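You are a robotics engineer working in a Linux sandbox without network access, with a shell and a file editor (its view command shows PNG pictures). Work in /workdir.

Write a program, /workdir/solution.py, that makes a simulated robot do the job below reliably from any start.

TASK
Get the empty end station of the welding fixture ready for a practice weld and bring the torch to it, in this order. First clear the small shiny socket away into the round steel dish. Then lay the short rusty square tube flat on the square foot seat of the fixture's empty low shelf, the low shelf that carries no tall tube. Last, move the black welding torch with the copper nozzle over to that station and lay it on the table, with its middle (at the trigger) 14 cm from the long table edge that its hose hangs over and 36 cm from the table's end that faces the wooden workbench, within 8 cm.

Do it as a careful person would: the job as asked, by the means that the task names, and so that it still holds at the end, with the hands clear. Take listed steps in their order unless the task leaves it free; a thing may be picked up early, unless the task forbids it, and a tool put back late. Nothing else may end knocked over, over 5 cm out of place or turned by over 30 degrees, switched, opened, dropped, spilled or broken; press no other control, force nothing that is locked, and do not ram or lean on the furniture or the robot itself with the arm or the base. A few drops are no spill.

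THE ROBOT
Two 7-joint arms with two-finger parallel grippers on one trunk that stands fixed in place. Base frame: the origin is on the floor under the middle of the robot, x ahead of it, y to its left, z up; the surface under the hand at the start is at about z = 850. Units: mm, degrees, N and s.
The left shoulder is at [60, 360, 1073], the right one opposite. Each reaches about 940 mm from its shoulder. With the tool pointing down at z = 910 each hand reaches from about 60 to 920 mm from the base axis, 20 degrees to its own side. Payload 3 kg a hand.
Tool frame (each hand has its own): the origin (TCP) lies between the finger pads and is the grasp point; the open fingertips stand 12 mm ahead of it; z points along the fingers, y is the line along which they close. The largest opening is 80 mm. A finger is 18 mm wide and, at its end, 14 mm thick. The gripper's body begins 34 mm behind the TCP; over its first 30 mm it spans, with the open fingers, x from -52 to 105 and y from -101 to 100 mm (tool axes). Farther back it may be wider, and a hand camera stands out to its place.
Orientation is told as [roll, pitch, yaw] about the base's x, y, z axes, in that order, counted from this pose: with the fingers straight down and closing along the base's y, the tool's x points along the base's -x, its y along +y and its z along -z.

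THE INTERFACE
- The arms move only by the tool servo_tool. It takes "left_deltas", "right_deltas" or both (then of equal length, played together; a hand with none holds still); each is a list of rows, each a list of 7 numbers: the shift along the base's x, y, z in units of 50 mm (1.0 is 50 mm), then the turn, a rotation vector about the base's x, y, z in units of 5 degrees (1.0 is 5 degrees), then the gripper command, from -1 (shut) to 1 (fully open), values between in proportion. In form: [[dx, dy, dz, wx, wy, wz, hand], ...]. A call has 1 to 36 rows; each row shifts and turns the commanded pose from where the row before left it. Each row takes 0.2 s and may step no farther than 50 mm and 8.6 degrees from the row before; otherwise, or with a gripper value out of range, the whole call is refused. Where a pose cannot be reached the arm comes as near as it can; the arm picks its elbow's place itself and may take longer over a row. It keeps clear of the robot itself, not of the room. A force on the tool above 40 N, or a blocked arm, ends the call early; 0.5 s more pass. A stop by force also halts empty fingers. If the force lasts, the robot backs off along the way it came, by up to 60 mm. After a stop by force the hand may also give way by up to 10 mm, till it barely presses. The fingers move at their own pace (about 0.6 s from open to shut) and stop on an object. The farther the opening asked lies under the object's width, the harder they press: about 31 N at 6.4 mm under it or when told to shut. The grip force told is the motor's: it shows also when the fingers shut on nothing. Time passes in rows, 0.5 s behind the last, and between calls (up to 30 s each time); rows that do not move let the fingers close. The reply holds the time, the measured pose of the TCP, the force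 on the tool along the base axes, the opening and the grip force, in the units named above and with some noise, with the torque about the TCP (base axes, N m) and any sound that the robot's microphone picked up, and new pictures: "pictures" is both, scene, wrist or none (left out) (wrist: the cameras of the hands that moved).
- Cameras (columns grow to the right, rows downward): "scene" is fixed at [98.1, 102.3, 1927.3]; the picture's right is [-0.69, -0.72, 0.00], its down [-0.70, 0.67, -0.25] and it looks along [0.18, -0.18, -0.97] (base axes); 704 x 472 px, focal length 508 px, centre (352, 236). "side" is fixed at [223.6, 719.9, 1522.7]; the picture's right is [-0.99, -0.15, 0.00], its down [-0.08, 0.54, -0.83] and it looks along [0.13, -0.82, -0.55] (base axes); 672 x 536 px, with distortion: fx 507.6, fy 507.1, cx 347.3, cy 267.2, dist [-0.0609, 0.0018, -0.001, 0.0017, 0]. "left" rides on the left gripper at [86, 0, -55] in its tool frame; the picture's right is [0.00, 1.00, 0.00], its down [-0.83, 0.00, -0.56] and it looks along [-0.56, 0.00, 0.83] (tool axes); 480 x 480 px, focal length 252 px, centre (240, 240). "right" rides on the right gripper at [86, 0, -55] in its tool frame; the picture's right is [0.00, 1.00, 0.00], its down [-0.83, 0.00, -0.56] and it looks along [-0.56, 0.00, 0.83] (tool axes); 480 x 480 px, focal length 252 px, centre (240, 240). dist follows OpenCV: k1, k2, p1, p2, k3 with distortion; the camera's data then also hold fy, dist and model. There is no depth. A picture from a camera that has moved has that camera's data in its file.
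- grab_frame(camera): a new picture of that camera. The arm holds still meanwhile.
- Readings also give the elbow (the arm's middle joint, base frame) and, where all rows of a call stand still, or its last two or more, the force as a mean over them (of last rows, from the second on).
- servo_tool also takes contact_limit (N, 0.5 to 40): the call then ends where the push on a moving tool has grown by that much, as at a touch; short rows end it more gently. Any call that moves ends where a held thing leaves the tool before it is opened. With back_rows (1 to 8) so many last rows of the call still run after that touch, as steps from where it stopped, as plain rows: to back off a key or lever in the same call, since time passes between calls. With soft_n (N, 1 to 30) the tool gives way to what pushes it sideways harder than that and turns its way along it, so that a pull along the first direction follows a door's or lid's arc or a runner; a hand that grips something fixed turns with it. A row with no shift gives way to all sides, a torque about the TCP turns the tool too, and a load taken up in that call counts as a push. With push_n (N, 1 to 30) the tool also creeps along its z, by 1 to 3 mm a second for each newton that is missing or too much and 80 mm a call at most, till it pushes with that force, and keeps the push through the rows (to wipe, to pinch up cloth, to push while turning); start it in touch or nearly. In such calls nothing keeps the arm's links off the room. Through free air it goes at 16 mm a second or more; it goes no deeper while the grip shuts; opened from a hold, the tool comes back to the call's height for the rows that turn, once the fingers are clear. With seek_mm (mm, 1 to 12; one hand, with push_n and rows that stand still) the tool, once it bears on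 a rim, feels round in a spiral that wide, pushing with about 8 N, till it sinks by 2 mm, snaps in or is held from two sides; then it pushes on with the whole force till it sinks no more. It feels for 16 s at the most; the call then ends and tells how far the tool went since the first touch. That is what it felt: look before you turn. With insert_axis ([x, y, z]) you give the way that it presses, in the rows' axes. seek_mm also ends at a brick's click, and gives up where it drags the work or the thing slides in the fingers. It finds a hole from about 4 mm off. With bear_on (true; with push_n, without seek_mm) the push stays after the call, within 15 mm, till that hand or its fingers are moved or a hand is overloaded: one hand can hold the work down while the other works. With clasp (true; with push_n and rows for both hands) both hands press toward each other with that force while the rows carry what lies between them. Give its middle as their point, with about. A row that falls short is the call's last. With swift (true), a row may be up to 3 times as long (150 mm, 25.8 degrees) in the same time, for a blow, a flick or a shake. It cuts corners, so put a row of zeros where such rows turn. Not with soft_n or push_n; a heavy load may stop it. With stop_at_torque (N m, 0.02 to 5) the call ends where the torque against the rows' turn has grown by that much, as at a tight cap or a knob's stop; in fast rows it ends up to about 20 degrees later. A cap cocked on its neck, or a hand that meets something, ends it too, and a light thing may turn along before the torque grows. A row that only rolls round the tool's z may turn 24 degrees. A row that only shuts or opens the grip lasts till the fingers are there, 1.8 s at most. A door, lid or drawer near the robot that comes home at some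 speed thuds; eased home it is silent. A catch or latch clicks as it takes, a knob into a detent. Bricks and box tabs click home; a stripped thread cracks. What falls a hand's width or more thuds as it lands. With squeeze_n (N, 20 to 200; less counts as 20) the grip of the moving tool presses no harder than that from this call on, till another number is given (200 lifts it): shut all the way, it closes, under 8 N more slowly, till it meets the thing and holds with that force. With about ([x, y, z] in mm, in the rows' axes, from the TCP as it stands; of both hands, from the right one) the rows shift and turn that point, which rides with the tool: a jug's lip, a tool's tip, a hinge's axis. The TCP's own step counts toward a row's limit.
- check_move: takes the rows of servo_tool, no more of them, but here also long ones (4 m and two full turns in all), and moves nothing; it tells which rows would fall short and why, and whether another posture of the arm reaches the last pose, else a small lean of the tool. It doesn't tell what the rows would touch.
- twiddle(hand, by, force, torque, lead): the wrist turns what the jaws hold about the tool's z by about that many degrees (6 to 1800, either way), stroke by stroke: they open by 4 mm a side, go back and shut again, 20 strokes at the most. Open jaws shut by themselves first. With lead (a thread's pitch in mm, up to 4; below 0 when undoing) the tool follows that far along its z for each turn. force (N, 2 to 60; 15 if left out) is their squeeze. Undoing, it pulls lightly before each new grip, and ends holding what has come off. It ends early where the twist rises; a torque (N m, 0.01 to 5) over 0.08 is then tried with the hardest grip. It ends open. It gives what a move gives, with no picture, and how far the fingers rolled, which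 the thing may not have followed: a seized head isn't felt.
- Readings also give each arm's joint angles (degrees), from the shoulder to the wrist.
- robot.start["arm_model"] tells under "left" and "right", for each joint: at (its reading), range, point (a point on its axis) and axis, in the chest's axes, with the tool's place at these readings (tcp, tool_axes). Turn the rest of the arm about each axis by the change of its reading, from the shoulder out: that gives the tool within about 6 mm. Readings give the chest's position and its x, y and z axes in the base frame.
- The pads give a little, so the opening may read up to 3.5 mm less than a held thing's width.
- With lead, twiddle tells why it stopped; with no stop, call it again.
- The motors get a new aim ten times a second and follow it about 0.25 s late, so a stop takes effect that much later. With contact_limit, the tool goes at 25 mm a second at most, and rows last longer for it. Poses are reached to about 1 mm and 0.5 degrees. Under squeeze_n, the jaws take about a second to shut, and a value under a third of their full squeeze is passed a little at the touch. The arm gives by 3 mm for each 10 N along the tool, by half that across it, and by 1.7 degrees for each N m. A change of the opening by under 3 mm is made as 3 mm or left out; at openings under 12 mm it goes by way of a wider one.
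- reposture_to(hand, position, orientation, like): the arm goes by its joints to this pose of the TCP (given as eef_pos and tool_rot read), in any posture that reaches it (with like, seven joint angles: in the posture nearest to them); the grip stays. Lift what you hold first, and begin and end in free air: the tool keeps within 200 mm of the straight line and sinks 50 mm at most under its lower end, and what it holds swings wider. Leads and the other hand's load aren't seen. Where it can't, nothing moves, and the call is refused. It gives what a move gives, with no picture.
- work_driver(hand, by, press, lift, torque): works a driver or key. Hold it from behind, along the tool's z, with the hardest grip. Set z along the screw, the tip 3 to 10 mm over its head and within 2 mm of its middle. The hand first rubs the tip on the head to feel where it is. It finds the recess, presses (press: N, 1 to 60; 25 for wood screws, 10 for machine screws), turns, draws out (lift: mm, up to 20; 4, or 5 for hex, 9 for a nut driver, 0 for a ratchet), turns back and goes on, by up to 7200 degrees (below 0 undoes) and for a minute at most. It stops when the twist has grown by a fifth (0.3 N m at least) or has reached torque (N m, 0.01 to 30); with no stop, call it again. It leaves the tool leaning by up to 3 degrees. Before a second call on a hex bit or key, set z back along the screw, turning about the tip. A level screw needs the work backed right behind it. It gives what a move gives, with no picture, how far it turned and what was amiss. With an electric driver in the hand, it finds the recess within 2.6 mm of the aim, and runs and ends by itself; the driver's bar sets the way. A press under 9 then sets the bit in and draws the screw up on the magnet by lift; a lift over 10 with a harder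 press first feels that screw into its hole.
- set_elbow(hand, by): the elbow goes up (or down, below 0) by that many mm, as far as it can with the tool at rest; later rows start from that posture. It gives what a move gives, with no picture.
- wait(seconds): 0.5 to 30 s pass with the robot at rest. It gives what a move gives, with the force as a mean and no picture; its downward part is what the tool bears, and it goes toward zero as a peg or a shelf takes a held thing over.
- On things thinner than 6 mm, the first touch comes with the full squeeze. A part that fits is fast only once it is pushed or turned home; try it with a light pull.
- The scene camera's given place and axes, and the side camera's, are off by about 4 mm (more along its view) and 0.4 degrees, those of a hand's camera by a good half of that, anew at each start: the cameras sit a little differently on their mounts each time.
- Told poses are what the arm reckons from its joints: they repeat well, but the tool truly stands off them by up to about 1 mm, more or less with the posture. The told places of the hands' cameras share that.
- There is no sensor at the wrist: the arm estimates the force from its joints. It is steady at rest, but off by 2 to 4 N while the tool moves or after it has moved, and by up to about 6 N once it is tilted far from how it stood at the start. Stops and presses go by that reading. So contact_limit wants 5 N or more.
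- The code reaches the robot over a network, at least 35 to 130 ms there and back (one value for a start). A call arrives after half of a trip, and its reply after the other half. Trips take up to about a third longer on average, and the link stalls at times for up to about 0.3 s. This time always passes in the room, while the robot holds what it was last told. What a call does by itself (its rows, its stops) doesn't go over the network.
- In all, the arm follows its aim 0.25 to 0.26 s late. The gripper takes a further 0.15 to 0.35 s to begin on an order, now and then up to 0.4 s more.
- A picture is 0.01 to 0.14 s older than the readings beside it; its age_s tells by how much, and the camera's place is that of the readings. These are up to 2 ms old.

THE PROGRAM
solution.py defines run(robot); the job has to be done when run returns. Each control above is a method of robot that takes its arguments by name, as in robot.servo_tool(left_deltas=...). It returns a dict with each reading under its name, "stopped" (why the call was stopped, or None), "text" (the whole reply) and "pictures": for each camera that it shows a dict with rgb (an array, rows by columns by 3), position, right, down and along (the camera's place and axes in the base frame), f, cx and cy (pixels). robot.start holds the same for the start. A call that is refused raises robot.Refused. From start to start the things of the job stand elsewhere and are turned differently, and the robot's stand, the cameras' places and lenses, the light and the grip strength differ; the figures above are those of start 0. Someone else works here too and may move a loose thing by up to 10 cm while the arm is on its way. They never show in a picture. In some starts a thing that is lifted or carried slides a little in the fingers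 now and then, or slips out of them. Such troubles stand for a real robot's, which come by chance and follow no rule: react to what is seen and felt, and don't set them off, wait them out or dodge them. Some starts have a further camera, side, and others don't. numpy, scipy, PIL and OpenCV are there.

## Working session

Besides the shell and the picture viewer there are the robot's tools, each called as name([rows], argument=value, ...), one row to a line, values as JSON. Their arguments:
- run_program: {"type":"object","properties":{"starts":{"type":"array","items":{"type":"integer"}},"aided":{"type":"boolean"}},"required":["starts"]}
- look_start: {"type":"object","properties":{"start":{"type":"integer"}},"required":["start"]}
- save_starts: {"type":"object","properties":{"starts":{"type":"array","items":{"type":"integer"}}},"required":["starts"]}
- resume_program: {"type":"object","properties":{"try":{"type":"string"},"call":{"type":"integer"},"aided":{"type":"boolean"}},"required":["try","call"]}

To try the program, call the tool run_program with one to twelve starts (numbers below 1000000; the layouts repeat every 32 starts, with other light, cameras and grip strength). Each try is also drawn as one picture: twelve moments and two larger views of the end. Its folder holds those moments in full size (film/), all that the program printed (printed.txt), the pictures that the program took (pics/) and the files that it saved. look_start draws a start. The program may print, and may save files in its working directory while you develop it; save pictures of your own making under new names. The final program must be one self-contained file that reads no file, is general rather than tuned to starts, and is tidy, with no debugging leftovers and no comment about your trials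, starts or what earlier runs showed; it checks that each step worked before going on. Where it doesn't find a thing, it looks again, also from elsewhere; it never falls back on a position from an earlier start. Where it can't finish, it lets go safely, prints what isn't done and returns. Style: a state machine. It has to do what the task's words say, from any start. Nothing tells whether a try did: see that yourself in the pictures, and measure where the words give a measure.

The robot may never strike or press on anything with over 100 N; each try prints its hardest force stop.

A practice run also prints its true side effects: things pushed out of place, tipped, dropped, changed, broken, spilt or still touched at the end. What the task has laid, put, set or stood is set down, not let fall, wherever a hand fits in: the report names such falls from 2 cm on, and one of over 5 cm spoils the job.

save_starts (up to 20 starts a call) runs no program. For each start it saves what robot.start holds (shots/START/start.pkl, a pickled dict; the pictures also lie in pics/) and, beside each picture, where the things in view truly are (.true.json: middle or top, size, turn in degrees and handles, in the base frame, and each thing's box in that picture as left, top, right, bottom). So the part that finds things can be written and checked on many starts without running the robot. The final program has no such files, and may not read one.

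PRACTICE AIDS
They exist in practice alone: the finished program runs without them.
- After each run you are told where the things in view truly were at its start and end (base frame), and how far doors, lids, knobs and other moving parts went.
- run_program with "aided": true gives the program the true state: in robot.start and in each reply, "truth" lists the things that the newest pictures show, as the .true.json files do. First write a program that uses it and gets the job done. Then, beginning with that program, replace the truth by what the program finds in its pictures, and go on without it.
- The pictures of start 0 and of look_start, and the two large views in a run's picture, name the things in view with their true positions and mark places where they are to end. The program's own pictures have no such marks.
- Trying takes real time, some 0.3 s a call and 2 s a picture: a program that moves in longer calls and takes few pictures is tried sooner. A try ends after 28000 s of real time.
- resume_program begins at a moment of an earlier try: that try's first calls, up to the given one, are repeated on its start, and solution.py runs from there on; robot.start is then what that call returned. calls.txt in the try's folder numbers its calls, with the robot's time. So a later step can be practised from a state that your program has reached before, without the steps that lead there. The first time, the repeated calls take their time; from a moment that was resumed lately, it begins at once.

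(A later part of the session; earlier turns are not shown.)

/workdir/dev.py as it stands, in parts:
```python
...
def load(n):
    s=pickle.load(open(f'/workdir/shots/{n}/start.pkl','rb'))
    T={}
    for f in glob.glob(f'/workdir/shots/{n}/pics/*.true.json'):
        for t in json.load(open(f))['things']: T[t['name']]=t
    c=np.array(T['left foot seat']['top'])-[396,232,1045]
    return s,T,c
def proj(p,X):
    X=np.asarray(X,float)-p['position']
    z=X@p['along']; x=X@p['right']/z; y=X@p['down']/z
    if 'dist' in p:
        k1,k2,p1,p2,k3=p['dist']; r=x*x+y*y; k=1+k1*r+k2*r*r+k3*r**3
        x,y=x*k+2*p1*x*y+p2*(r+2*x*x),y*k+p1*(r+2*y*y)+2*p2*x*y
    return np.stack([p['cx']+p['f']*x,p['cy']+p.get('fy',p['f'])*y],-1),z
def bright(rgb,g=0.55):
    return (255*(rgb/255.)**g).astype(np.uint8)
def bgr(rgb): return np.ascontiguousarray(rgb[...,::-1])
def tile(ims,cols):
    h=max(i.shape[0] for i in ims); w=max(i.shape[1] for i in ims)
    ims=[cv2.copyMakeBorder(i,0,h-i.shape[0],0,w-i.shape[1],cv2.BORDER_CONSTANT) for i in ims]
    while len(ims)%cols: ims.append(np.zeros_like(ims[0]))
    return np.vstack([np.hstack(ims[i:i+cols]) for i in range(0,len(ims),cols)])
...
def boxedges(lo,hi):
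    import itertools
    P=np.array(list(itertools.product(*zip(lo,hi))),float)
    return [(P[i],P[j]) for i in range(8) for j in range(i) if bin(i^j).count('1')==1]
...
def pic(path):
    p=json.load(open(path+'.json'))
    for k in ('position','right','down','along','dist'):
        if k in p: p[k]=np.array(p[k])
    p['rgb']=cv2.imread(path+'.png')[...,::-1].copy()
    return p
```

View /workdir/v/a.png

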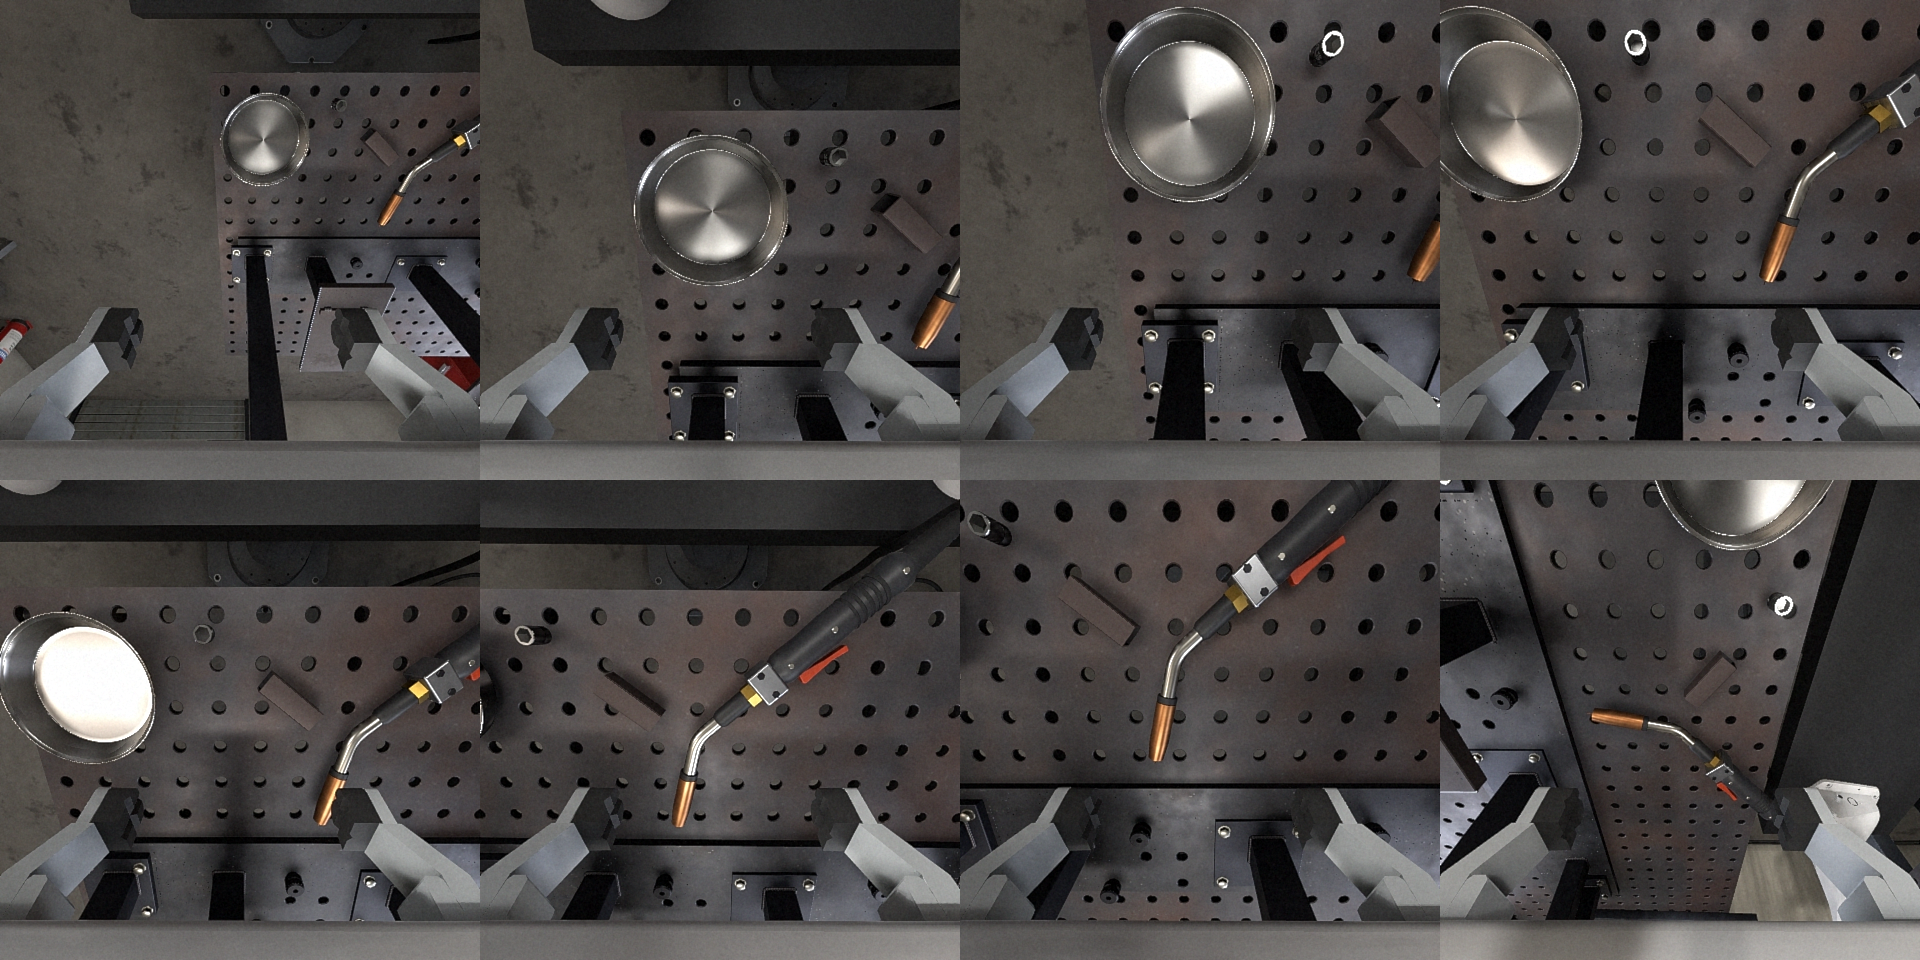

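View /workdir/v/b.png

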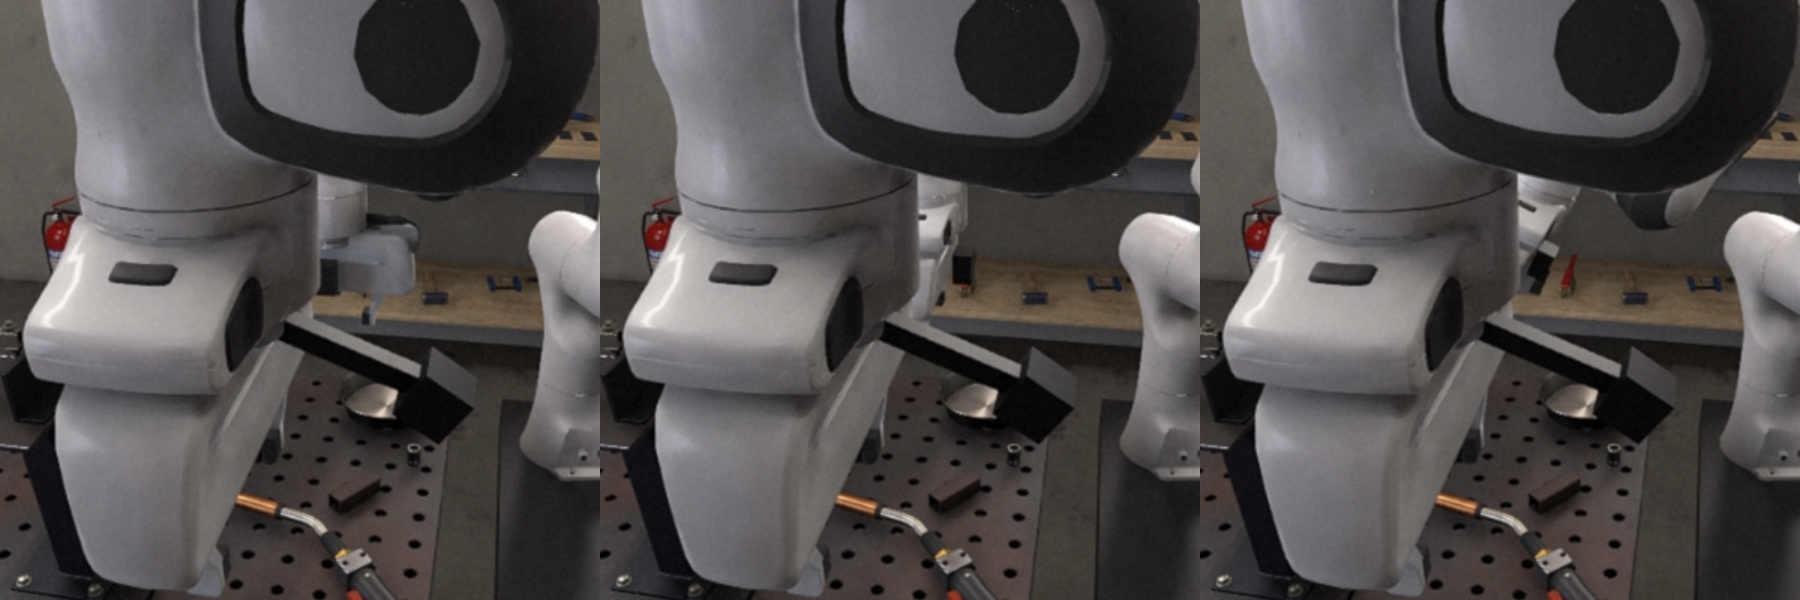

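```bash
cd /workdir; cat > hand.py <<'E'
from dev import *
from scipy.spatial.transform import Rotation as Rot
DOWN=np.diag([-1.,1,-1])
def rpy(r): return Rot.from_euler('xyz',r,degrees=True).as_matrix()@DOWN
HB=[((-9,40,-34),(9,60,12)),((-9,-60,-34),(9,-40,12)),((-22,-102,-65),(22,102,-34)),((-32,-102,-100),(32,102,-65)),((-52,-20,-85),(-28,20,-40)),((72,-13,-86),(112,13,-46)),((-45,-45,-290),(45,45,-100)),((-32,0,-155),(32,90,-105))]
ims=[]
for n,k,h in ((12,'side','left'),(20,'side','left'),(16,'side','left'),(13,'side','left'),(11,'side','left'),(4,'side','right')):
    s,T,c=load(n); p=s['pictures'][k]
    P=np.array(s[h+'_eef_pos']); R=rpy(s[h+'_tool_rot'])
    K=2.5
    im=cv2.resize(bgr(bright(p['rgb'],.7)),None,fx=K,fy=K,interpolation=cv2.INTER_CUBIC)
    for lo,hi in HB:
        for a,b in boxedges(lo,hi):
            uv,z=proj(p,np.array([a,b])@R.T+P)
            cv2.polylines(im,[np.round((uv+.5)*K-.5).astype(np.int32)],False,(0,255,0),1,cv2.LINE_AA)
    u=(proj(p,P+R@[0,0,-120])[0]*K).astype(int)
    im=cv2.copyMakeBorder(im,400,400,400,400,cv2.BORDER_CONSTANT)
    ims.append(im[u[1]+400-330:u[1]+400+330,u[0]+400-300:u[0]+400+300])
cv2.imwrite('v/a.png',tile(ims,3))
E
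python3 hand.py
```

```text
(no output)
```

View /workdir/v/a.png

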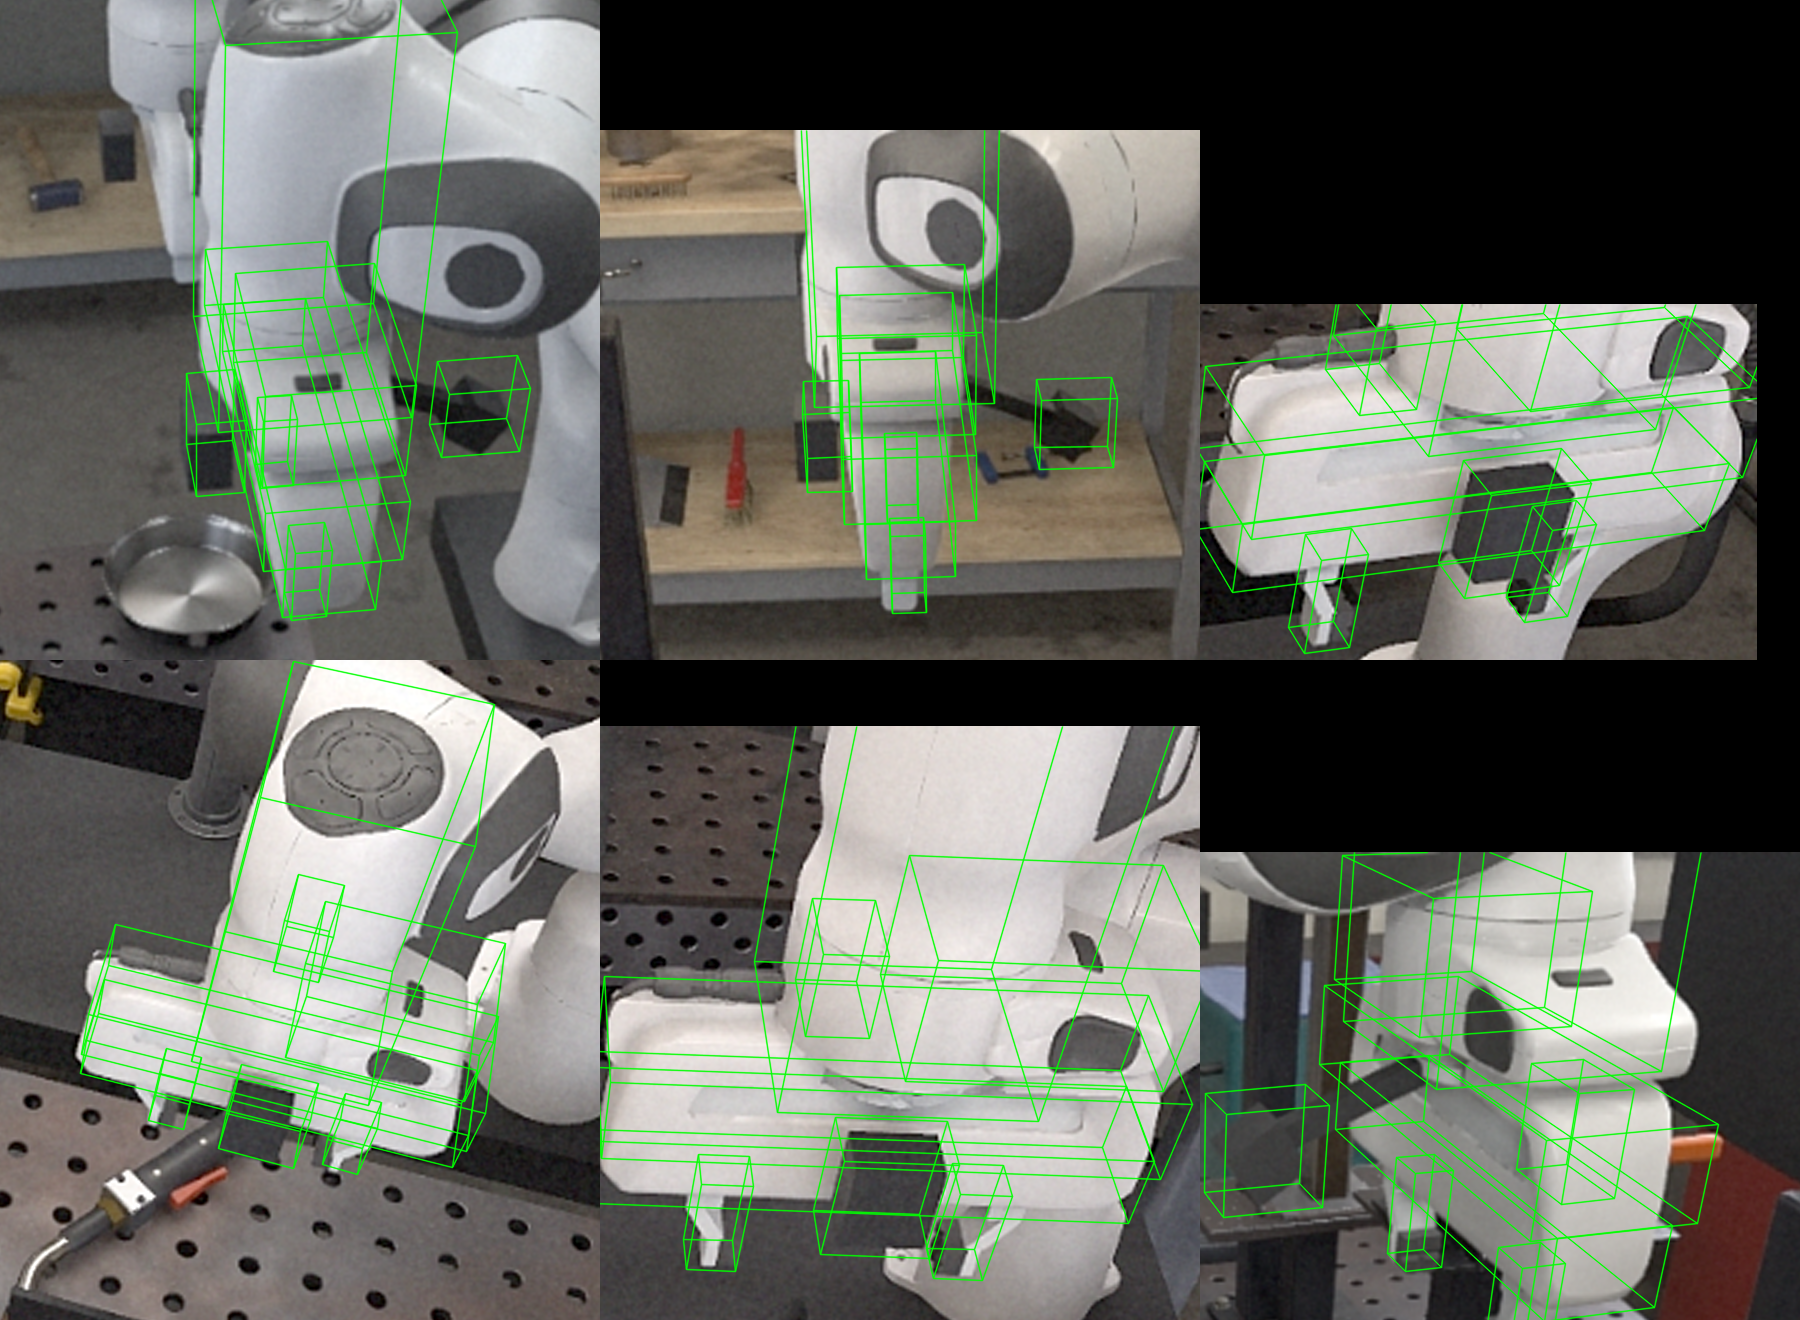

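```bash
cd /workdir; mkdir -p src; cat > src/a_head.py <<'E'
"""Ready the empty end station of the welding fixture and bring the torch to it.

The right arm does the work and its hand camera does the seeing; the left arm is parked.
Lengths are in mm and angles in degrees. Once the table is found, everything is told in the
table frame: its origin is the top's corner between the long edge next to the robot and the end
that faces the workbench, x runs into the table, y along the long edge and z up.
A hand pose is [x, y, z, yaw, lean]; a positive lean tips the hand so that its camera rises.
"""
import itertools
from dataclasses import dataclass

import cv2
import numpy as np
from scipy.optimize import least_squares
from scipy.spatial.transform import Rotation

TABLE_HEIGHT = 850.0
HOLE_PITCH, HOLE_RADIUS = 50.0, 8.0
TORCH_GOAL, TORCH_TOLERANCE = np.array([140.0, 360.0]), 80.0

SOCKET_RADIUS, SOCKET_LENGTH = 9.5, 28.0
TUBE_LENGTH, TUBE_SIDE = 70.0, 25.0
DISH_RADIUS, DISH_HEIGHT, DISH_FLOOR_RADIUS, DISH_FLOOR = 75.0, 42.0, 59.0, 3.0

# The torch, from the point of its handle's axis beside the trigger; x runs toward the neck.
TORCH_AXIS_HEIGHT = 18.0
TORCH_MIDDLE = np.array([18.0, 14.0])
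TORCH_TRIGGER = np.array([0.0, 23.0])
TORCH_NOZZLE = np.array([217.0, 47.5])
TORCH_GRIP = np.array([-50.0, 0.0])
TORCH_RODS = [  # from, to, radius
    ((-150, 0, 18), (65, 0, 18), 19), ((-25, 22, 17), (25, 18, 17), 8),
    ((65, 0, 19), (155, 0, 21), 11), ((155, 0, 21), (240, 64, 22), 11)]

# The fixture as boxes (low corner, high corner), from the middle of the empty station's seat.
SHELF_HEIGHT, SEAT_HALF = 195.0, 51.0
SHELF_BOX = ((-113, -50, -11), (137, 70, 0))
FIXTURE_BOXES = [
    SHELF_BOX,
    ((-66, -44, 0), (-54, 45, 8)),            # front stop bar
    ((-43, 51, 0), (32, 61, 8)),              # side stop bar
    ((-81, -205, -195), (125, 745, -185)),    # base plate
    ((-62, -205, -185), (70, -108, -160)),    # foot of the tall post
    ((-42, -180, -185), (10, -132, 275)),     # tall post
    ((-34, -235, 243), (60, 33, 420)),        # clamp head over the seat
    ((-35, -24, -185), (12, 24, -11)),        # leg of the shelf
    ((-35, 80, -185), (-7, 106, -158)),       # knurled bolt
    ((-35, 195, -185), (100, 315, -160)),     # foot of the middle station
    ((-8, 232, -185), (42, 282, 50)),         # its leg
    ((-36, 190, 45), (210, 360, 170)),        # its shelf and clamp
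    ((-126, 468, -11), (137, 595, 15)),       # the other low shelf
    ((-42, 495, -185), (60, 750, 505))]       # the tall tube, its post and clamp head

CAMERA_PLACE = np.array([86.0, 0.0, -55.0])
FINGERS_DOWN = np.diag([-1.0, 1.0, -1.0])
WIDEST = 80.0


class Setback(Exception):
    """A step did not go as planned; the state machine looks again and retries."""


# ---------------------------------------------------------------- geometry

def turn(degrees):
    """The 2 x 2 rotation matrix."""
    c, s = np.cos(np.radians(degrees)), np.sin(np.radians(degrees))
    return np.array([[c, -s], [s, c]])


def wrap(degrees, period=360.0):
    return (degrees + period / 2) % period - period / 2


def about_z(degrees):
    return Rotation.from_euler("z", degrees, degrees=True).as_matrix()


def tool_axes(pose):
    """The tool's x, y and z axes as columns, for one pose or an array of them."""
    angles = np.asarray(pose, float)[..., [4, 3]]
    return Rotation.from_euler("yz", angles, degrees=True).as_matrix() @ FINGERS_DOWN


def shifted(pose, x=0.0, y=0.0, z=0.0):
    return np.asarray(pose, float) + [x, y, z, 0, 0]


def camera_pose(x, y, z, yaw, lean):
    """The hand pose that puts the hand camera at x, y, z."""
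    pose = np.array([x, y, z, yaw, lean], float)
    pose[:3] -= tool_axes(pose) @ CAMERA_PLACE
    return pose


@dataclass
class Frame:
    """A level frame, told in the base frame."""
    origin: np.ndarray
    yaw: float = 0.0

    def to_base(self, pose):
        place = self.origin + about_z(self.yaw) @ pose[:3]
        return np.array([*place, pose[3] + self.yaw, pose[4]])

    def from_base(self, pose):
        place = about_z(-self.yaw) @ (pose[:3] - self.origin)
        return np.array([*place, pose[3] - self.yaw, pose[4]])


@dataclass
class Thing:
    """Where a loose thing lies: its middle, its heading and the height of what it rests on."""
    xy: np.ndarray
    heading: float = 0.0
    base: float = 0.0
    score: float = 0.0
    lying: bool = False

    def point(self, local):
        return self.xy + np.asarray(local, float) @ turn(self.heading).T

E
cat > src/c_room.py <<'E'

# ---------------------------------------------------------------- keeping clear

def box_points(low, high, step=16.0):
    """Points on the faces of a box."""
    ticks = [np.linspace(a, b, int(np.ceil((b - a) / step)) + 1) for a, b in zip(low, high)]
    points = np.array(list(itertools.product(*ticks)))
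    return points[((points == low) | (points == high)).any(axis=1)]


def wrist_points():
    """The wrist behind the gripper: a cylinder round the tool's z."""
    angle, z = np.meshgrid(np.radians(np.arange(0, 360, 24)), np.linspace(-280, -100, 19))
    return np.stack([46 * np.cos(angle), 46 * np.sin(angle), z], -1).reshape(-1, 3)


HAND_POINTS = np.vstack([
    box_points((-20, -101, -62), (20, 101, -34), 13),    # gripper's body, lower part
    box_points((-31, -102, -100), (31, 102, -62), 20),   # and upper part
    box_points((-52, -19, -85), (-28, 19, -41)),         # box on its back
    box_points((72, -13, -86), (110, 13, -47)),          # camera
    box_points((30, -6, -92), (72, 6, -70)),             # camera's bracket
    box_points((-32, 40, -150), (32, 92, -105), 20),     # guiding grip on the wrist
    wrist_points()])
FINGER_POINTS = np.vstack([box_points((-9, 0, -8), (9, 14, 12), 7),
                           box_points((-10, 4, -34), (10, 26, -16), 10)])


def finger_points(opening):
    finger = FINGER_POINTS + [0, opening / 2, 0]
    return np.vstack([finger, finger * [1, -1, 1]])


def box_distance(points, low, high):
    """Signed distance from points to a box."""
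    beyond = np.maximum(np.subtract(low, points), points - high)
    outside = np.sqrt((np.maximum(beyond, 0) ** 2).sum(-1))
    return outside + np.minimum(beyond.max(-1), 0)


def rod_distance(points, start, end, radius):
    along = np.subtract(end, start)
    share = np.clip((points - start) @ along / (along @ along), 0, 1)
    return np.linalg.norm(points - start - share[..., None] * along, axis=-1) - radius


def thing_distance(name, thing, points):
    """Distance from points to the loose thing of that name."""
    local = (points - [*thing.xy, thing.base]) @ about_z(thing.heading)
    if name == "torch":
        return np.min([rod_distance(local, *rod) for rod in TORCH_RODS], axis=0)
    if name == "dish":
        section = np.stack([np.hypot(local[..., 0], local[..., 1]), local[..., 2]], -1)
        return rod_distance(section, (DISH_FLOOR_RADIUS + 4, 0), (DISH_RADIUS - 2, DISH_HEIGHT - 2), 2)
    size = thing_size(name, thing)
    return box_distance(local, size * [-0.5, -0.5, 0], size * [0.5, 0.5, 1])


def thing_size(name, thing):
    """Length, width and height of the tube or the socket as it lies."""
    if name == "tube":
        return np.array([TUBE_LENGTH, TUBE_SIDE, TUBE_SIDE])
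    across = 2 * SOCKET_RADIUS
    return np.array([SOCKET_LENGTH, across, across] if thing.lying else [across, across, SOCKET_LENGTH])


def thing_points(name, thing):
    """Points that outline the loose thing of that name."""
    if name == "torch":
        ring = np.array([[0, 1, 0], [0, -1, 0], [0, 0, -1], [1, 0, 0]])
        local = np.vstack([(np.linspace(start, end, 10)[:, None] + ring * radius).reshape(-1, 3)
                           for start, end, radius in TORCH_RODS])
    else:
        size = thing_size(name, thing)
        local = box_points(size * [-0.5, -0.5, 0], size * [0.5, 0.5, 1], 13)
    return local @ about_z(thing.heading).T + [*thing.xy, thing.base]


def sweep(path, step=15.0):
    """Poses along a path of waypoints, about a step apart at the hand's far ends."""
    poses = [np.asarray(path[0], float)]
    for start, end in zip(path, path[1:]):
        change = np.subtract(end, start)
        way = np.linalg.norm(change[:3]) + 2 * abs(change[3]) + 4 * abs(change[4])
        poses.extend(np.linspace(start, end, int(np.ceil(way / step)) + 1)[1:])
    return np.array(poses)


class Room:
    """What is known to stand on the table, and how far the hand keeps from it."""

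    def __init__(self):
        self.seat = None
        self.things = {}

    def fixture_distance(self, points, boxes=FIXTURE_BOXES):
        local = points.reshape(-1, 3) - [*self.seat, SHELF_HEIGHT]
        low, high = local.min(0) - 60, local.max(0) + 60
        near = [box for box in boxes if (box[0] < high).all() and (box[1] > low).all()]
        return min((box_distance(local, *box).min() for box in near), default=60.0)

    def things_distance(self, points, ignore=()):
        distance = 60.0
        for name, thing in self.things.items():
            low = points[points[..., 2] < thing.base + 90]
            if name not in ignore and len(low):
                distance = min(distance, thing_distance(name, thing, low).min())
        return distance

    def clearance(self, path, opening, ignore=(), load=None, boxes=FIXTURE_BOXES):
        """The least room, as a share of what is wanted, of the hand and its load along a path.

        The fixture is wanted 25 mm from the hand, loose things and the table 10 mm. The fingers
        may come right down to the table, and the named things do not count.
        """
        poses = sweep(path)
        to_table = tool_axes(poses).transpose(0, 2, 1)
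        hand = HAND_POINTS @ to_table + poses[:, None, :3]
        tips = finger_points(opening) if load is None else np.vstack([finger_points(opening), load])
        tips = tips @ to_table + poses[:, None, :3]
        return min(self.fixture_distance(hand, boxes) / 25, self.fixture_distance(tips, boxes) / 10,
                   self.things_distance(hand, ignore) / 10, self.things_distance(tips, ignore) / 10,
                   hand[..., 2].min() / 10)

    def route(self, start, end, opening, ignore=(), load=None):
        """Waypoints to the end: straight if that is clear, else by the free lane along the edge."""
        lane = self.seat[0] - 290
        top = max(start[2], end[2])
        routes = [[end], [shifted(start, z=top - start[2]), shifted(end, z=top - end[2]), end]]
        for height in (max(top, 90), max(top, 150), max(top, 280)):
            out, back = (shifted(pose, x=min(0, lane - pose[0])) for pose in (start, end))
            routes.append([out, shifted(out, z=height - out[2]), shifted(back, z=height - back[2]), back, end])
        wanted = min(1.0, *(0.9 * self.clearance([pose], opening, ignore, load) for pose in (start, end)))
        rooms = []
        for waypoints in routes:
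            rooms.append(self.clearance([start, *waypoints], opening, ignore, load))
            if rooms[-1] >= wanted:
                return waypoints
        if max(rooms) < min(0.2, wanted - 0.1):
            raise Setback("no clear way for the hand")
        return routes[int(np.argmax(rooms))]

E
cat > src/d_arm.py <<'E'

# ---------------------------------------------------------------- moving

class Arm:
    """One arm, moved through hand poses that are told in a level frame."""

    def __init__(self, robot, side):
        self.robot, self.side = robot, side
        self.reply = robot.start
        self.frame = Frame(np.array([0.0, 0.0, TABLE_HEIGHT]))
        self.opening = WIDEST
        self.yaw = self.reading("tool_rot")[2]    # in the base frame, counted past full turns

    def reading(self, name):
        return self.reply[f"{self.side}_{name}"]

    @property
    def width(self):
        return self.reading("gripper_width")

    def measured(self):
        """The TCP's place and the tool's axes in the base frame."""
        rotation = Rotation.from_euler("xyz", self.reading("tool_rot"), degrees=True)
        return np.array(self.reading("eef_pos"), float), rotation.as_matrix() @ FINGERS_DOWN

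    @property
    def pose(self):
        _, lean, yaw = self.reading("tool_rot")
        return self.frame.from_base(np.array([*self.reading("eef_pos"), self.yaw + wrap(yaw - self.yaw), lean]))

    def rows(self, poses):
        """The rows that lead from the measured pose through these poses."""
        place, axes = self.measured()
        rows = []
        for pose in map(self.frame.to_base, poses):
            spin = Rotation.from_matrix(tool_axes(pose) @ axes.T).as_rotvec(degrees=True)
            rows.append([*((pose[:3] - place) / 50), *(spin / 5), self.opening / 40 - 1])
            place, axes = pose[:3], tool_axes(pose)
        return [[float(value) for value in row] for row in rows]

    def play(self, poses, **options):
        """Run one call through the poses; tell why it stopped early, if it did."""
        rows = self.rows(poses)
        self.reply = self.robot.servo_tool(**{f"{self.side}_deltas": rows}, **options)
        self.yaw = self.frame.to_base(self.pose)[3]
        return self.reply["stopped"]

    def move(self, *waypoints, speed=200.0):
        """Go through the waypoints in straight legs that start and end gently."""
        for end in waypoints:
            start = self.pose
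            change = end - start
            spin = abs(change[3]) + abs(change[4])
            count = max(np.linalg.norm(change[:3]) / (0.2 * speed), spin / 7.5) * np.pi / 2
            if count < 0.03:
                continue
            legs = int(np.ceil(max(count / 32, spin / 150)))
            ease = (1 - np.cos(np.linspace(0, np.pi, int(count / legs) + 3)[1:])) / 2
            for leg in range(legs):
                stopped = self.play(start + change * ((leg + ease[:, None]) / legs))
                if stopped:
                    raise Setback(f"the move was stopped ({stopped})")
            miss = np.abs(self.pose - end)
            if miss[:3].max() > 12 or miss[3:].max() > 6:
                raise Setback("the arm fell short of its aim")

    def touch(self, end, force=8.0):
        """Creep straight to the end; tell whether something was met on the way."""
        start = self.pose
        count = int(np.clip(np.linalg.norm((end - start)[:3]) / 4, 2, 36))
        return self.play(np.linspace(start, end, count + 1)[1:], contact_limit=force)

    def grip(self, opening):
        self.opening = opening
        still = [0.0] * 6 + [opening / 40 - 1]
        self.reply = self.robot.servo_tool(**{f"{self.side}_deltas": [still] * 4})

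    def reaches(self, path):
        """Whether the arm can follow these waypoints from where it stands."""
        poses, start = [], self.pose
        for end in path:
            legs = int(np.ceil(max(abs(end[3] - start[3]) / 60, 1)))
            poses.extend(np.linspace(start, end, legs + 1)[1:])
            start = end
        try:
            answer = self.robot.check_move(**{f"{self.side}_deltas": self.rows(poses)})
        except self.robot.Refused:
            return False
        return "every row is in reach" in answer["text"]

    def picture(self):
        return self.robot.grab_frame(camera=self.side)["pictures"][self.side]

E
cat > src/t1.py <<'E'

TRUTH={}
class Spy:
    def __init__(s,r):
        s.r=r; s.start=r.start; s.Refused=r.Refused; s.note(r.start)
    def note(s,rep):
        for t in rep.get('truth',[]): TRUTH[t['name']]=t
    def __getattr__(s,k):
        def f(**kw):
            rep=getattr(s.r,k)(**kw); s.note(rep)
            if k=='servo_tool':
                h='right' if 'right_deltas' in kw else 'left'
                print('  ',rep['time_s'],h[0],rep[h+'_eef_pos'],rep[h+'_tool_rot'],'w',rep[h+'_gripper_width'],rep[h+'_finger_force'],'F',rep[h+'_ft_force'],'T',rep[h+'_ft_torque'],'q',[round(v) for v in rep[h+'_joint angles']],rep['stopped'] or '',[ (a,b) for a,b in rep.items() if 'sound' in a or 'heard' in a] or '')
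            if k=='check_move' and 'every row' not in rep['text']: print('   check',rep['text'])
            return rep
        return f
def tt(name,c):
    t=TRUTH[name]; return np.array(t.get('centre',t.get('top')))-c, t.get('yaw')
def run(robot):
    robot=Spy(robot)
    left,arm=Arm(robot,'left'),Arm(robot,'right')
    for a,y in ((left,520),(arm,-280)):
        p=a.pose; a.move(np.array([300,p[1],p[2],0,0]),np.array([300,y,430,0,0]))
    arm.picture()
    c=np.array(TRUTH['left foot seat']['top'])-[396,232,195]
    arm.frame=Frame(c); room=Room(); room.seat=np.array([396.,232])
    arm.move(camera_pose(20,300,480,0,0)); arm.picture()
    arm.move(camera_pose(120,180,400,0,0)); arm.picture()
    for x,y in ((130,110),(40,110),(40,270),(130,270),(130,430),(40,430)):
        arm.move(camera_pose(x,y,290,0,15)); arm.picture()
    arm.move(camera_pose(130,330,300,0,15),camera_pose(150,330,300,90,15)); arm.picture()
    arm.move(camera_pose(230,300,330,180,10)); arm.picture()
    arm.move(camera_pose(300,232,370,180,30)); arm.picture()
    arm.move(camera_pose(220,160,300,180,15)); arm.picture()
    # torch
    tr,_=tt('torch trigger',c); _,yaw=tt('welding torch',c)
    h=yaw-125.6
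    torch=Thing(tr[:2]-turn(h)@TORCH_TRIGGER,h)
    print(torch,torch.point(TORCH_NOZZLE),tt('gas nozzle',c))
    g=np.array([*torch.point(TORCH_GRIP),17,h+180,0])
    arm.move(np.array([100,300,200,g[3],0]),shifted(g,z=150)); arm.picture()
    arm.grip(60)
    arm.move(shifted(g,z=50)); arm.picture()
    print(arm.touch(g)); arm.picture()
    arm.grip(0); 
    arm.move(shifted(g,z=10),speed=40); print(robot.wait(seconds=.5)['text']); arm.picture(); print(TRUTH['welding torch'])
    arm.move(shifted(g,z=40),speed=40); robot.wait(seconds=.5); arm.picture(); robot.grab_frame(camera='side'); print(TRUTH['welding torch'])
    goal=Thing(np.zeros(2),-58); goal.xy=np.array([135,360])-goal.point(TORCH_MIDDLE)
    g2=np.array([*goal.point(TORCH_GRIP),17,goal.heading+180,0])
    arm.move(shifted(g2,z=40),speed=80); arm.picture(); print(TRUTH['welding torch'])
    print(arm.touch(shifted(g2,z=-10)))
    arm.grip(60)
    arm.move(shifted(g2,z=150)); arm.picture(); print(TRUTH['welding torch'],tt('welding torch',c))
E
cat src/a_head.py src/c_room.py src/d_arm.py src/t1.py > solution.py; python3 -c "import solution as s; print(len(s.HAND_POINTS)); import numpy as np; print(s.tool_axes([0,0,0,30,20]) - s.Rotation.from_euler('xyz',[0,20,30],degrees=True).as_matrix()@s.FINGERS_DOWN)"
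```

```text
865
[[0. 0. 0.]
 [0. 0. 0.]
 [0. 0. 0.]]
```

run_program(starts=[1,7], aided=true)

```text
start 1: the program ran to its end; ended at 76 s after 52 calls; force stops 0; side effects: none; picture: runs/004_start1/film.png
truly, at the start (base frame, mm): socket middle [535.0, 35.0, 864.0], turned 34.0 degrees; steel parts dish middle [428.0, -223.0, 871.0], turned -135.0 degrees; rusty tube end middle [424.0, -55.0, 863.0], turned -48.0 degrees; left foot seat top [696.0, -68.0, 1045.0], turned 90.0 degrees; welding torch middle [413.0, 204.0, 868.0], turned 90.0 degrees; welding table rear corner top [435.0, -90.0, 850.0], turned 90.0 degrees; left push clamp lever middle [729.0, -136.0, 1336.0], turned to 98.0 degrees (shut 0.0, open 98.0); left clamp lever middle [721.0, -247.0, 1381.0], turned to -0.0 degrees (shut 0.0, open 58.0); middle clamp bar middle [736.0, 212.0, 1182.0], turned to 0.0 degrees (shut -1.0, open 82.0); left clamp bar middle [737.0, -112.0, 1381.0], turned to 0.0 degrees (shut -1.0, open 82.0); welding fixture middle [713.0, 202.0, 1156.0], turned 90.0 degrees; mitred upright middle [696.0, 469.0, 1299.0], turned -90.0 degrees; middle clamp lever middle [872.0, 212.0, 1168.0], turned to -0.0 degrees (shut 0.0, open 58.0); foot plate middle [691.0, 476.0, 1048.0], turned 90.0 degrees; gas nozzle middle [571.0, 114.0, 872.0], turned 90.0 degrees; torch trigger middle [380.0, 221.0, 867.0], slid to -0.0 (shut 0.0, open 5.0)
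truly, at the end (base frame, mm): socket middle [535.0, 35.0, 864.0], turned 34.0 degrees; steel parts dish middle [428.0, -223.0, 871.0], turned -135.0 degrees; rusty tube end middle [424.0, -55.0, 863.0], turned -48.0 degrees; left foot seat top [696.0, -68.0, 1045.0], turned 90.0 degrees; welding torch middle [452.0, 60.0, 868.0], turned 73.0 degrees; welding table rear corner top [435.0, -90.0, 850.0], turned 90.0 degrees; torch trigger middle [425.0, 86.0, 868.0], slid to -0.0 (shut 0.0, open 5.0); gas nozzle middle [576.0, -72.0, 868.0], turned 73.0 degrees; welding fixture middle [713.0, 202.0, 1156.0], turned 90.0 degrees; knurled table bolt middle [675.0, 25.0, 862.0], turned 90.0 degrees; knurled table bolt middle [675.0, 325.0, 862.0], turned 90.0 degrees; middle clamp bar middle [736.0, 212.0, 1182.0], turned to 0.0 degrees (shut -1.0, open 82.0); mitred upright middle [696.0, 469.0, 1299.0], turned -90.0 degrees; knurled table bolt middle [775.0, -25.0, 862.0], turned 90.0 degrees
truly, parts that move: left push clamp lever turns from 0 (shut) to 98 (open) degrees: 98 at the start, 98 to 98 on the way, 98 at the end; left clamp lever turns from 0 (shut) to 58 (open) degrees: -0 at the start, -0 to -0 on the way, -0 at the end; middle clamp bar turns from -1 (shut) to 82 (open) degrees: 0 at the start, 0 to 0 on the way, 0 at the end; left clamp bar turns from -1 (shut) to 82 (open) degrees: 0 at the start, 0 to 0 on the way, 0 at the end; middle clamp lever turns from 0 (shut) to 58 (open) degrees: -0 at the start, -0 to -0 on the way, -0 at the end; torch trigger slides from 0 (shut) to 5 (open) mm: -0 at the start, -0 to -0 on the way, -0 at the end
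: [0.0, 0.0, 0.0]
left_ft_force: [-0.8, 0.9, 0.2]
left_mean force: [-0.89, 0.84, 0.2]
left_ft_torque: [-0.12, -0.12, 0.04]
left_gripper_width: 80.0
left_finger_force: 0.1
left_joint angles: [8.0, -51.9, -22.0, 126.8, -17.6, 102.4, -9.9]
left_elbow: [-135.0, 419.1, 1328.0]
right_eef_pos: [325.1, 231.8, 877.6]
right_tool_rot: [0.2, 0.0, 144.3]
right_ft_force: [-0.4, 1.8, -8.6]
right_mean force: [-0.57, 1.63, -8.54]
right_ft_torque: [-0.03, -0.05, -0.15]
right_gripper_width: 32.4
right_finger_force: 34.1
right_joint angles: [33.7, 37.2, 36.0, 103.4, -28.2, 48.8, -61.1]
right_elbow: [236.9, -183.9, 1284.0]
chest position: [0.1, 0.1, 1073.0]
chest axes: [[1.0, 0.0, -0.0001], [0.0, 1.0, -0.0001], [0.0001, 0.0001, 1.0]]
{'name': 'welding torch', 'centre': [413.0, 204.0, 878.0], 'size': [200.0, 36.0, 370.0], 'yaw': 90.0, 'tilt': 89, 'foot_top_z': [855.0, 900.0], 'handles': [[337.0, 223.0, 877.0]]}
   63.9 r [325.9, 231.7, 906.7] [0.2, 0.1, 144.3] w 32.4 34.0 F [-0.3, 1.0, -8.7] T [0.09, -0.05, -0.24] q [32, 34, 38, 103, -26, 52, -62]  
{'name': 'welding torch', 'centre': [414.0, 204.0, 907.0], 'size': [200.0, 36.0, 370.0], 'yaw': 90.0, 'tilt': 89, 'foot_top_z': [884.0, 930.0], 'handles': [[338.0, 223.0, 906.0]]}
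   68.8 r [387.1, 110.7, 906.6] [-0.2, -0.3, 122.7] w 32.2 34.2 F [-3.6, 1.8, -9.8] T [0.11, 0.05, 0.12] q [20, 21, 36, 122, -18, 42, -55]  
{'name': 'welding torch', 'centre': [458.0, 53.0, 904.0], 'size': [200.0, 36.0, 370.0], 'yaw': 68.0, 'tilt': 91, 'foot_top_z': [875.0, 934.0], 'handles': [[395.0, 98.0, 904.0]]}
   71.4 r [385.4, 112.2, 877.8] [-0.1, 0.0, 122.8] w 32.2 33.1 F [-4.7, 2.4, -8.5] T [0.14, 0.16, 0.32] q [22, 24, 34, 122, -21, 39, -53] stopped in row 9 (right hand): the force on the tool changed by as much as was asked; the commanded pose now lies on the row's line, as far along as the tool got 
stopped in row 9 (right hand): the force on the tool changed by as much as was asked; the commanded pose now lies on the row's line, as far along as the tool got
   73.7 r [385.2, 111.8, 877.8] [-0.2, -0.2, 122.9] w 60.3 0.1 F [-1.8, 2.2, 1.4] T [-0.07, -0.16, 0.02] q [22, 24, 34, 122, -21, 39, -53]  
   75.8 r [389.8, 109.3, 1017.0] [0.1, 0.3, 121.0] w 60.3 0.0 F [-1.3, 2.0, -1.5] T [-0.06, -0.06, 0.04] q [16, 10, 40, 117, -8, 56, -60]  
{'name': 'welding torch', 'centre': [452.0, 60.0, 868.0], 'size': [200.0, 36.0, 370.0], 'yaw': 73.0, 'tilt': 90, 'foot_top_z': [850.0, 886.0], 'handles': [[386.0, 100.0, 868.0]]} (array([152., 360.,  18.]), 73.0)

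start 7: the program ran to its end; ended at 72 s after 52 calls; force stops 0; side effects: none; picture: runs/004_start7/film.png
truly, at the start (base frame, mm): socket middle [490.0, -141.0, 864.0], turned 126.0 degrees; steel parts dish middle [345.0, -190.0, 871.0], turned -92.0 degrees; rusty tube end middle [378.0, 50.0, 863.0], turned -39.0 degrees; left foot seat top [646.0, -18.0, 1045.0], turned 90.0 degrees; welding torch middle [355.0, 237.0, 868.0], turned 81.0 degrees; welding table rear corner top [385.0, -40.0, 850.0], turned 90.0 degrees; middle clamp bar middle [686.0, 262.0, 1182.0], turned to 0.0 degrees (shut -1.0, open 82.0); left clamp lever middle [671.0, -197.0, 1381.0], turned to -0.0 degrees (shut 0.0, open 58.0); left push clamp lever middle [679.0, -86.0, 1336.0], turned to 98.0 degrees (shut 0.0, open 98.0); mitred upright middle [646.0, 519.0, 1299.0], turned -90.0 degrees; left clamp bar middle [687.0, -62.0, 1381.0], turned to 0.0 degrees (shut -1.0, open 82.0); middle clamp lever middle [822.0, 262.0, 1168.0], turned to -0.0 degrees (shut 0.0, open 58.0); welding fixture middle [663.0, 252.0, 1156.0], turned 90.0 degrees; foot plate middle [641.0, 526.0, 1048.0], turned 90.0 degrees
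truly, at the end (base frame, mm): socket middle [490.0, -141.0, 864.0], turned 126.0 degrees; steel parts dish middle [345.0, -190.0, 871.0], turned -92.0 degrees; rusty tube end middle [365.0, 39.0, 863.0], turned -51.0 degrees; left foot seat top [646.0, -18.0, 1045.0], turned 90.0 degrees; welding torch middle [394.0, 108.0, 868.0], turned 72.0 degrees; welding table rear corner top [385.0, -40.0, 850.0], turned 90.0 degrees; torch trigger middle [367.0, 134.0, 868.0], slid to -0.0 (shut 0.0, open 5.0); gas nozzle middle [518.0, -25.0, 868.0], turned 72.0 degrees; welding fixture middle [663.0, 252.0, 1156.0], turned 90.0 degrees; knurled table bolt middle [625.0, 75.0, 862.0], turned 90.0 degrees; mitred upright middle [646.0, 519.0, 1299.0], turned -90.0 degrees; knurled table bolt middle [625.0, 375.0, 862.0], turned 90.0 degrees; middle clamp bar middle [686.0, 262.0, 1182.0], turned to -0.0 degrees (shut -1.0, open 82.0); foot plate middle [641.0, 526.0, 1048.0], turned 90.0 degrees; knurled table bolt middle [725.0, 25.0, 862.0], turned 90.0 degrees
truly, parts that move: middle clamp bar turns from -1 (shut) to 82 (open) degrees: 0 at the start, 0 to 0 on the way, -0 at the end; left clamp lever turns from 0 (shut) to 58 (open) degrees: -0 at the start, -0 to -0 on the way, -0 at the end; left push clamp lever turns from 0 (shut) to 98 (open) degrees: 98 at the start, 98 to 98 on the way, 98 at the end; left clamp bar turns from -1 (shut) to 82 (open) degrees: 0 at the start, 0 to 0 on the way, 0 at the end; middle clamp lever turns from 0 (shut) to 58 (open) degrees: -0 at the start, -0 to -0 on the way, -0 at the end; torch trigger slides from 0 (shut) to 5 (open) mm: -0 at the start, -0 to -0 on the way, -0 at the end
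0.1, 0.0, 0.0]
left_ft_force: [-0.5, 2.3, -0.4]
left_mean force: [-0.45, 2.31, -0.29]
left_ft_torque: [-0.12, -0.09, -0.12]
left_gripper_width: 80.1
left_finger_force: 0.1
left_joint angles: [5.8, -51.2, -21.1, 126.8, -16.6, 101.9, -11.3]
left_elbow: [-134.0, 410.0, 1330.9]
right_eef_pos: [272.6, 278.0, 876.6]
right_tool_rot: [0.2, -0.2, 135.2]
right_ft_force: [0.9, -0.3, -11.1]
right_mean force: [0.96, -0.41, -11.03]
right_ft_torque: [-0.07, 0.22, 0.1]
right_gripper_width: 32.2
right_finger_force: 34.0
right_joint angles: [34.8, 44.8, 43.8, 96.5, -36.6, 54.1, -42.6]
right_elbow: [245.1, -162.0, 1255.2]
chest position: [0.1, 0.0, 1073.0]
chest axes: [[1.0, 0.0, -0.0001], [0.0, 1.0, -0.0001], [0.0001, 0.0001, 1.0]]
{'name': 'welding torch', 'centre': [354.0, 237.0, 876.0], 'size': [200.0, 36.0, 370.0], 'yaw': 81.0, 'tilt': 90, 'foot_top_z': [855.0, 897.0], 'handles': [[283.0, 267.0, 875.0]]}
   61.4 r [274.3, 277.6, 906.5] [0.2, -0.2, 135.2] w 32.2 33.8 F [1.6, 0.8, -10.8] T [-0.17, 0.33, 0.06] q [34, 42, 45, 96, -35, 57, -44]  
{'name': 'welding torch', 'centre': [356.0, 237.0, 906.0], 'size': [200.0, 36.0, 370.0], 'yaw': 81.0, 'tilt': 90, 'foot_top_z': [884.0, 927.0], 'handles': [[284.0, 267.0, 905.0]]}
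   66.2 r [336.1, 160.9, 907.1] [0.1, 0.4, 122.5] w 32.2 33.7 F [-1.1, 2.9, -9.6] T [-0.16, 0.29, 0.39] q [17, 28, 47, 117, -28, 47, -42]  
{'name': 'welding torch', 'centre': [407.0, 103.0, 908.0], 'size': [200.0, 36.0, 370.0], 'yaw': 68.0, 'tilt': 89, 'foot_top_z': [884.0, 931.0], 'handles': [[344.0, 148.0, 906.0]]}
   68.0 r [335.1, 160.9, 892.4] [0.1, 0.3, 122.8] w 32.2 34.1 F [-2.7, 1.2, -9.0] T [-0.12, 0.24, 0.52] q [17, 30, 47, 117, -31, 46, -40] stopped in row 6 (right hand): the force on the tool changed by as much as was asked; the commanded pose now lies on the row's line, as far along as the tool got 
stopped in row 6 (right hand): the force on the tool changed by as much as was asked; the commanded pose now lies on the row's line, as far along as the tool got
   70.4 r [334.9, 161.3, 892.3] [0.3, 0.6, 122.8] w 60.2 0.1 F [0.9, 0.1, 0.0] T [-0.21, 0.16, 0.02] q [17, 30, 47, 117, -31, 46, -40]  
   72.1 r [338.3, 159.1, 1017.5] [-0.4, -0.6, 121.3] w 60.2 0.1 F [1.9, -0.2, -0.4] T [-0.19, 0.31, -0.03] q [9, 17, 56, 114, -16, 57, -48]  
{'name': 'welding torch', 'centre': [394.0, 108.0, 868.0], 'size': [200.0, 36.0, 370.0], 'yaw': 72.0, 'tilt': 90, 'foot_top_z': [850.0, 886.0], 'handles': [[328.0, 148.0, 868.0]]} (array([144., 358.,  18.]), 72.0)
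```

```bash
cd /workdir; cat >> dev.py <<'E'
def runpics(d,cam='right'):
    return [pic(f[:-4]) for f in sorted(glob.glob(f'/workdir/runs/{d}/pics/*_{cam}.png'))]
def sheet(d,a=0,b=99,cols=6,k=.66,out='v/a.png'):
    ps=runpics(d); ims=[]
    for i,p in list(enumerate(ps))[a:b]:
        im=cv2.resize(bgr(bright(p['rgb'],.75)),None,fx=k,fy=k,interpolation=cv2.INTER_AREA); cv2.putText(im,str(i),(3,15),0,.5,(0,255,0),1); ims.append(im)
    cv2.imwrite(out,tile(ims,cols))
E
python3 -c "
from dev import *
sheet('004_start1',1)
"
```

```text
(no output)
```

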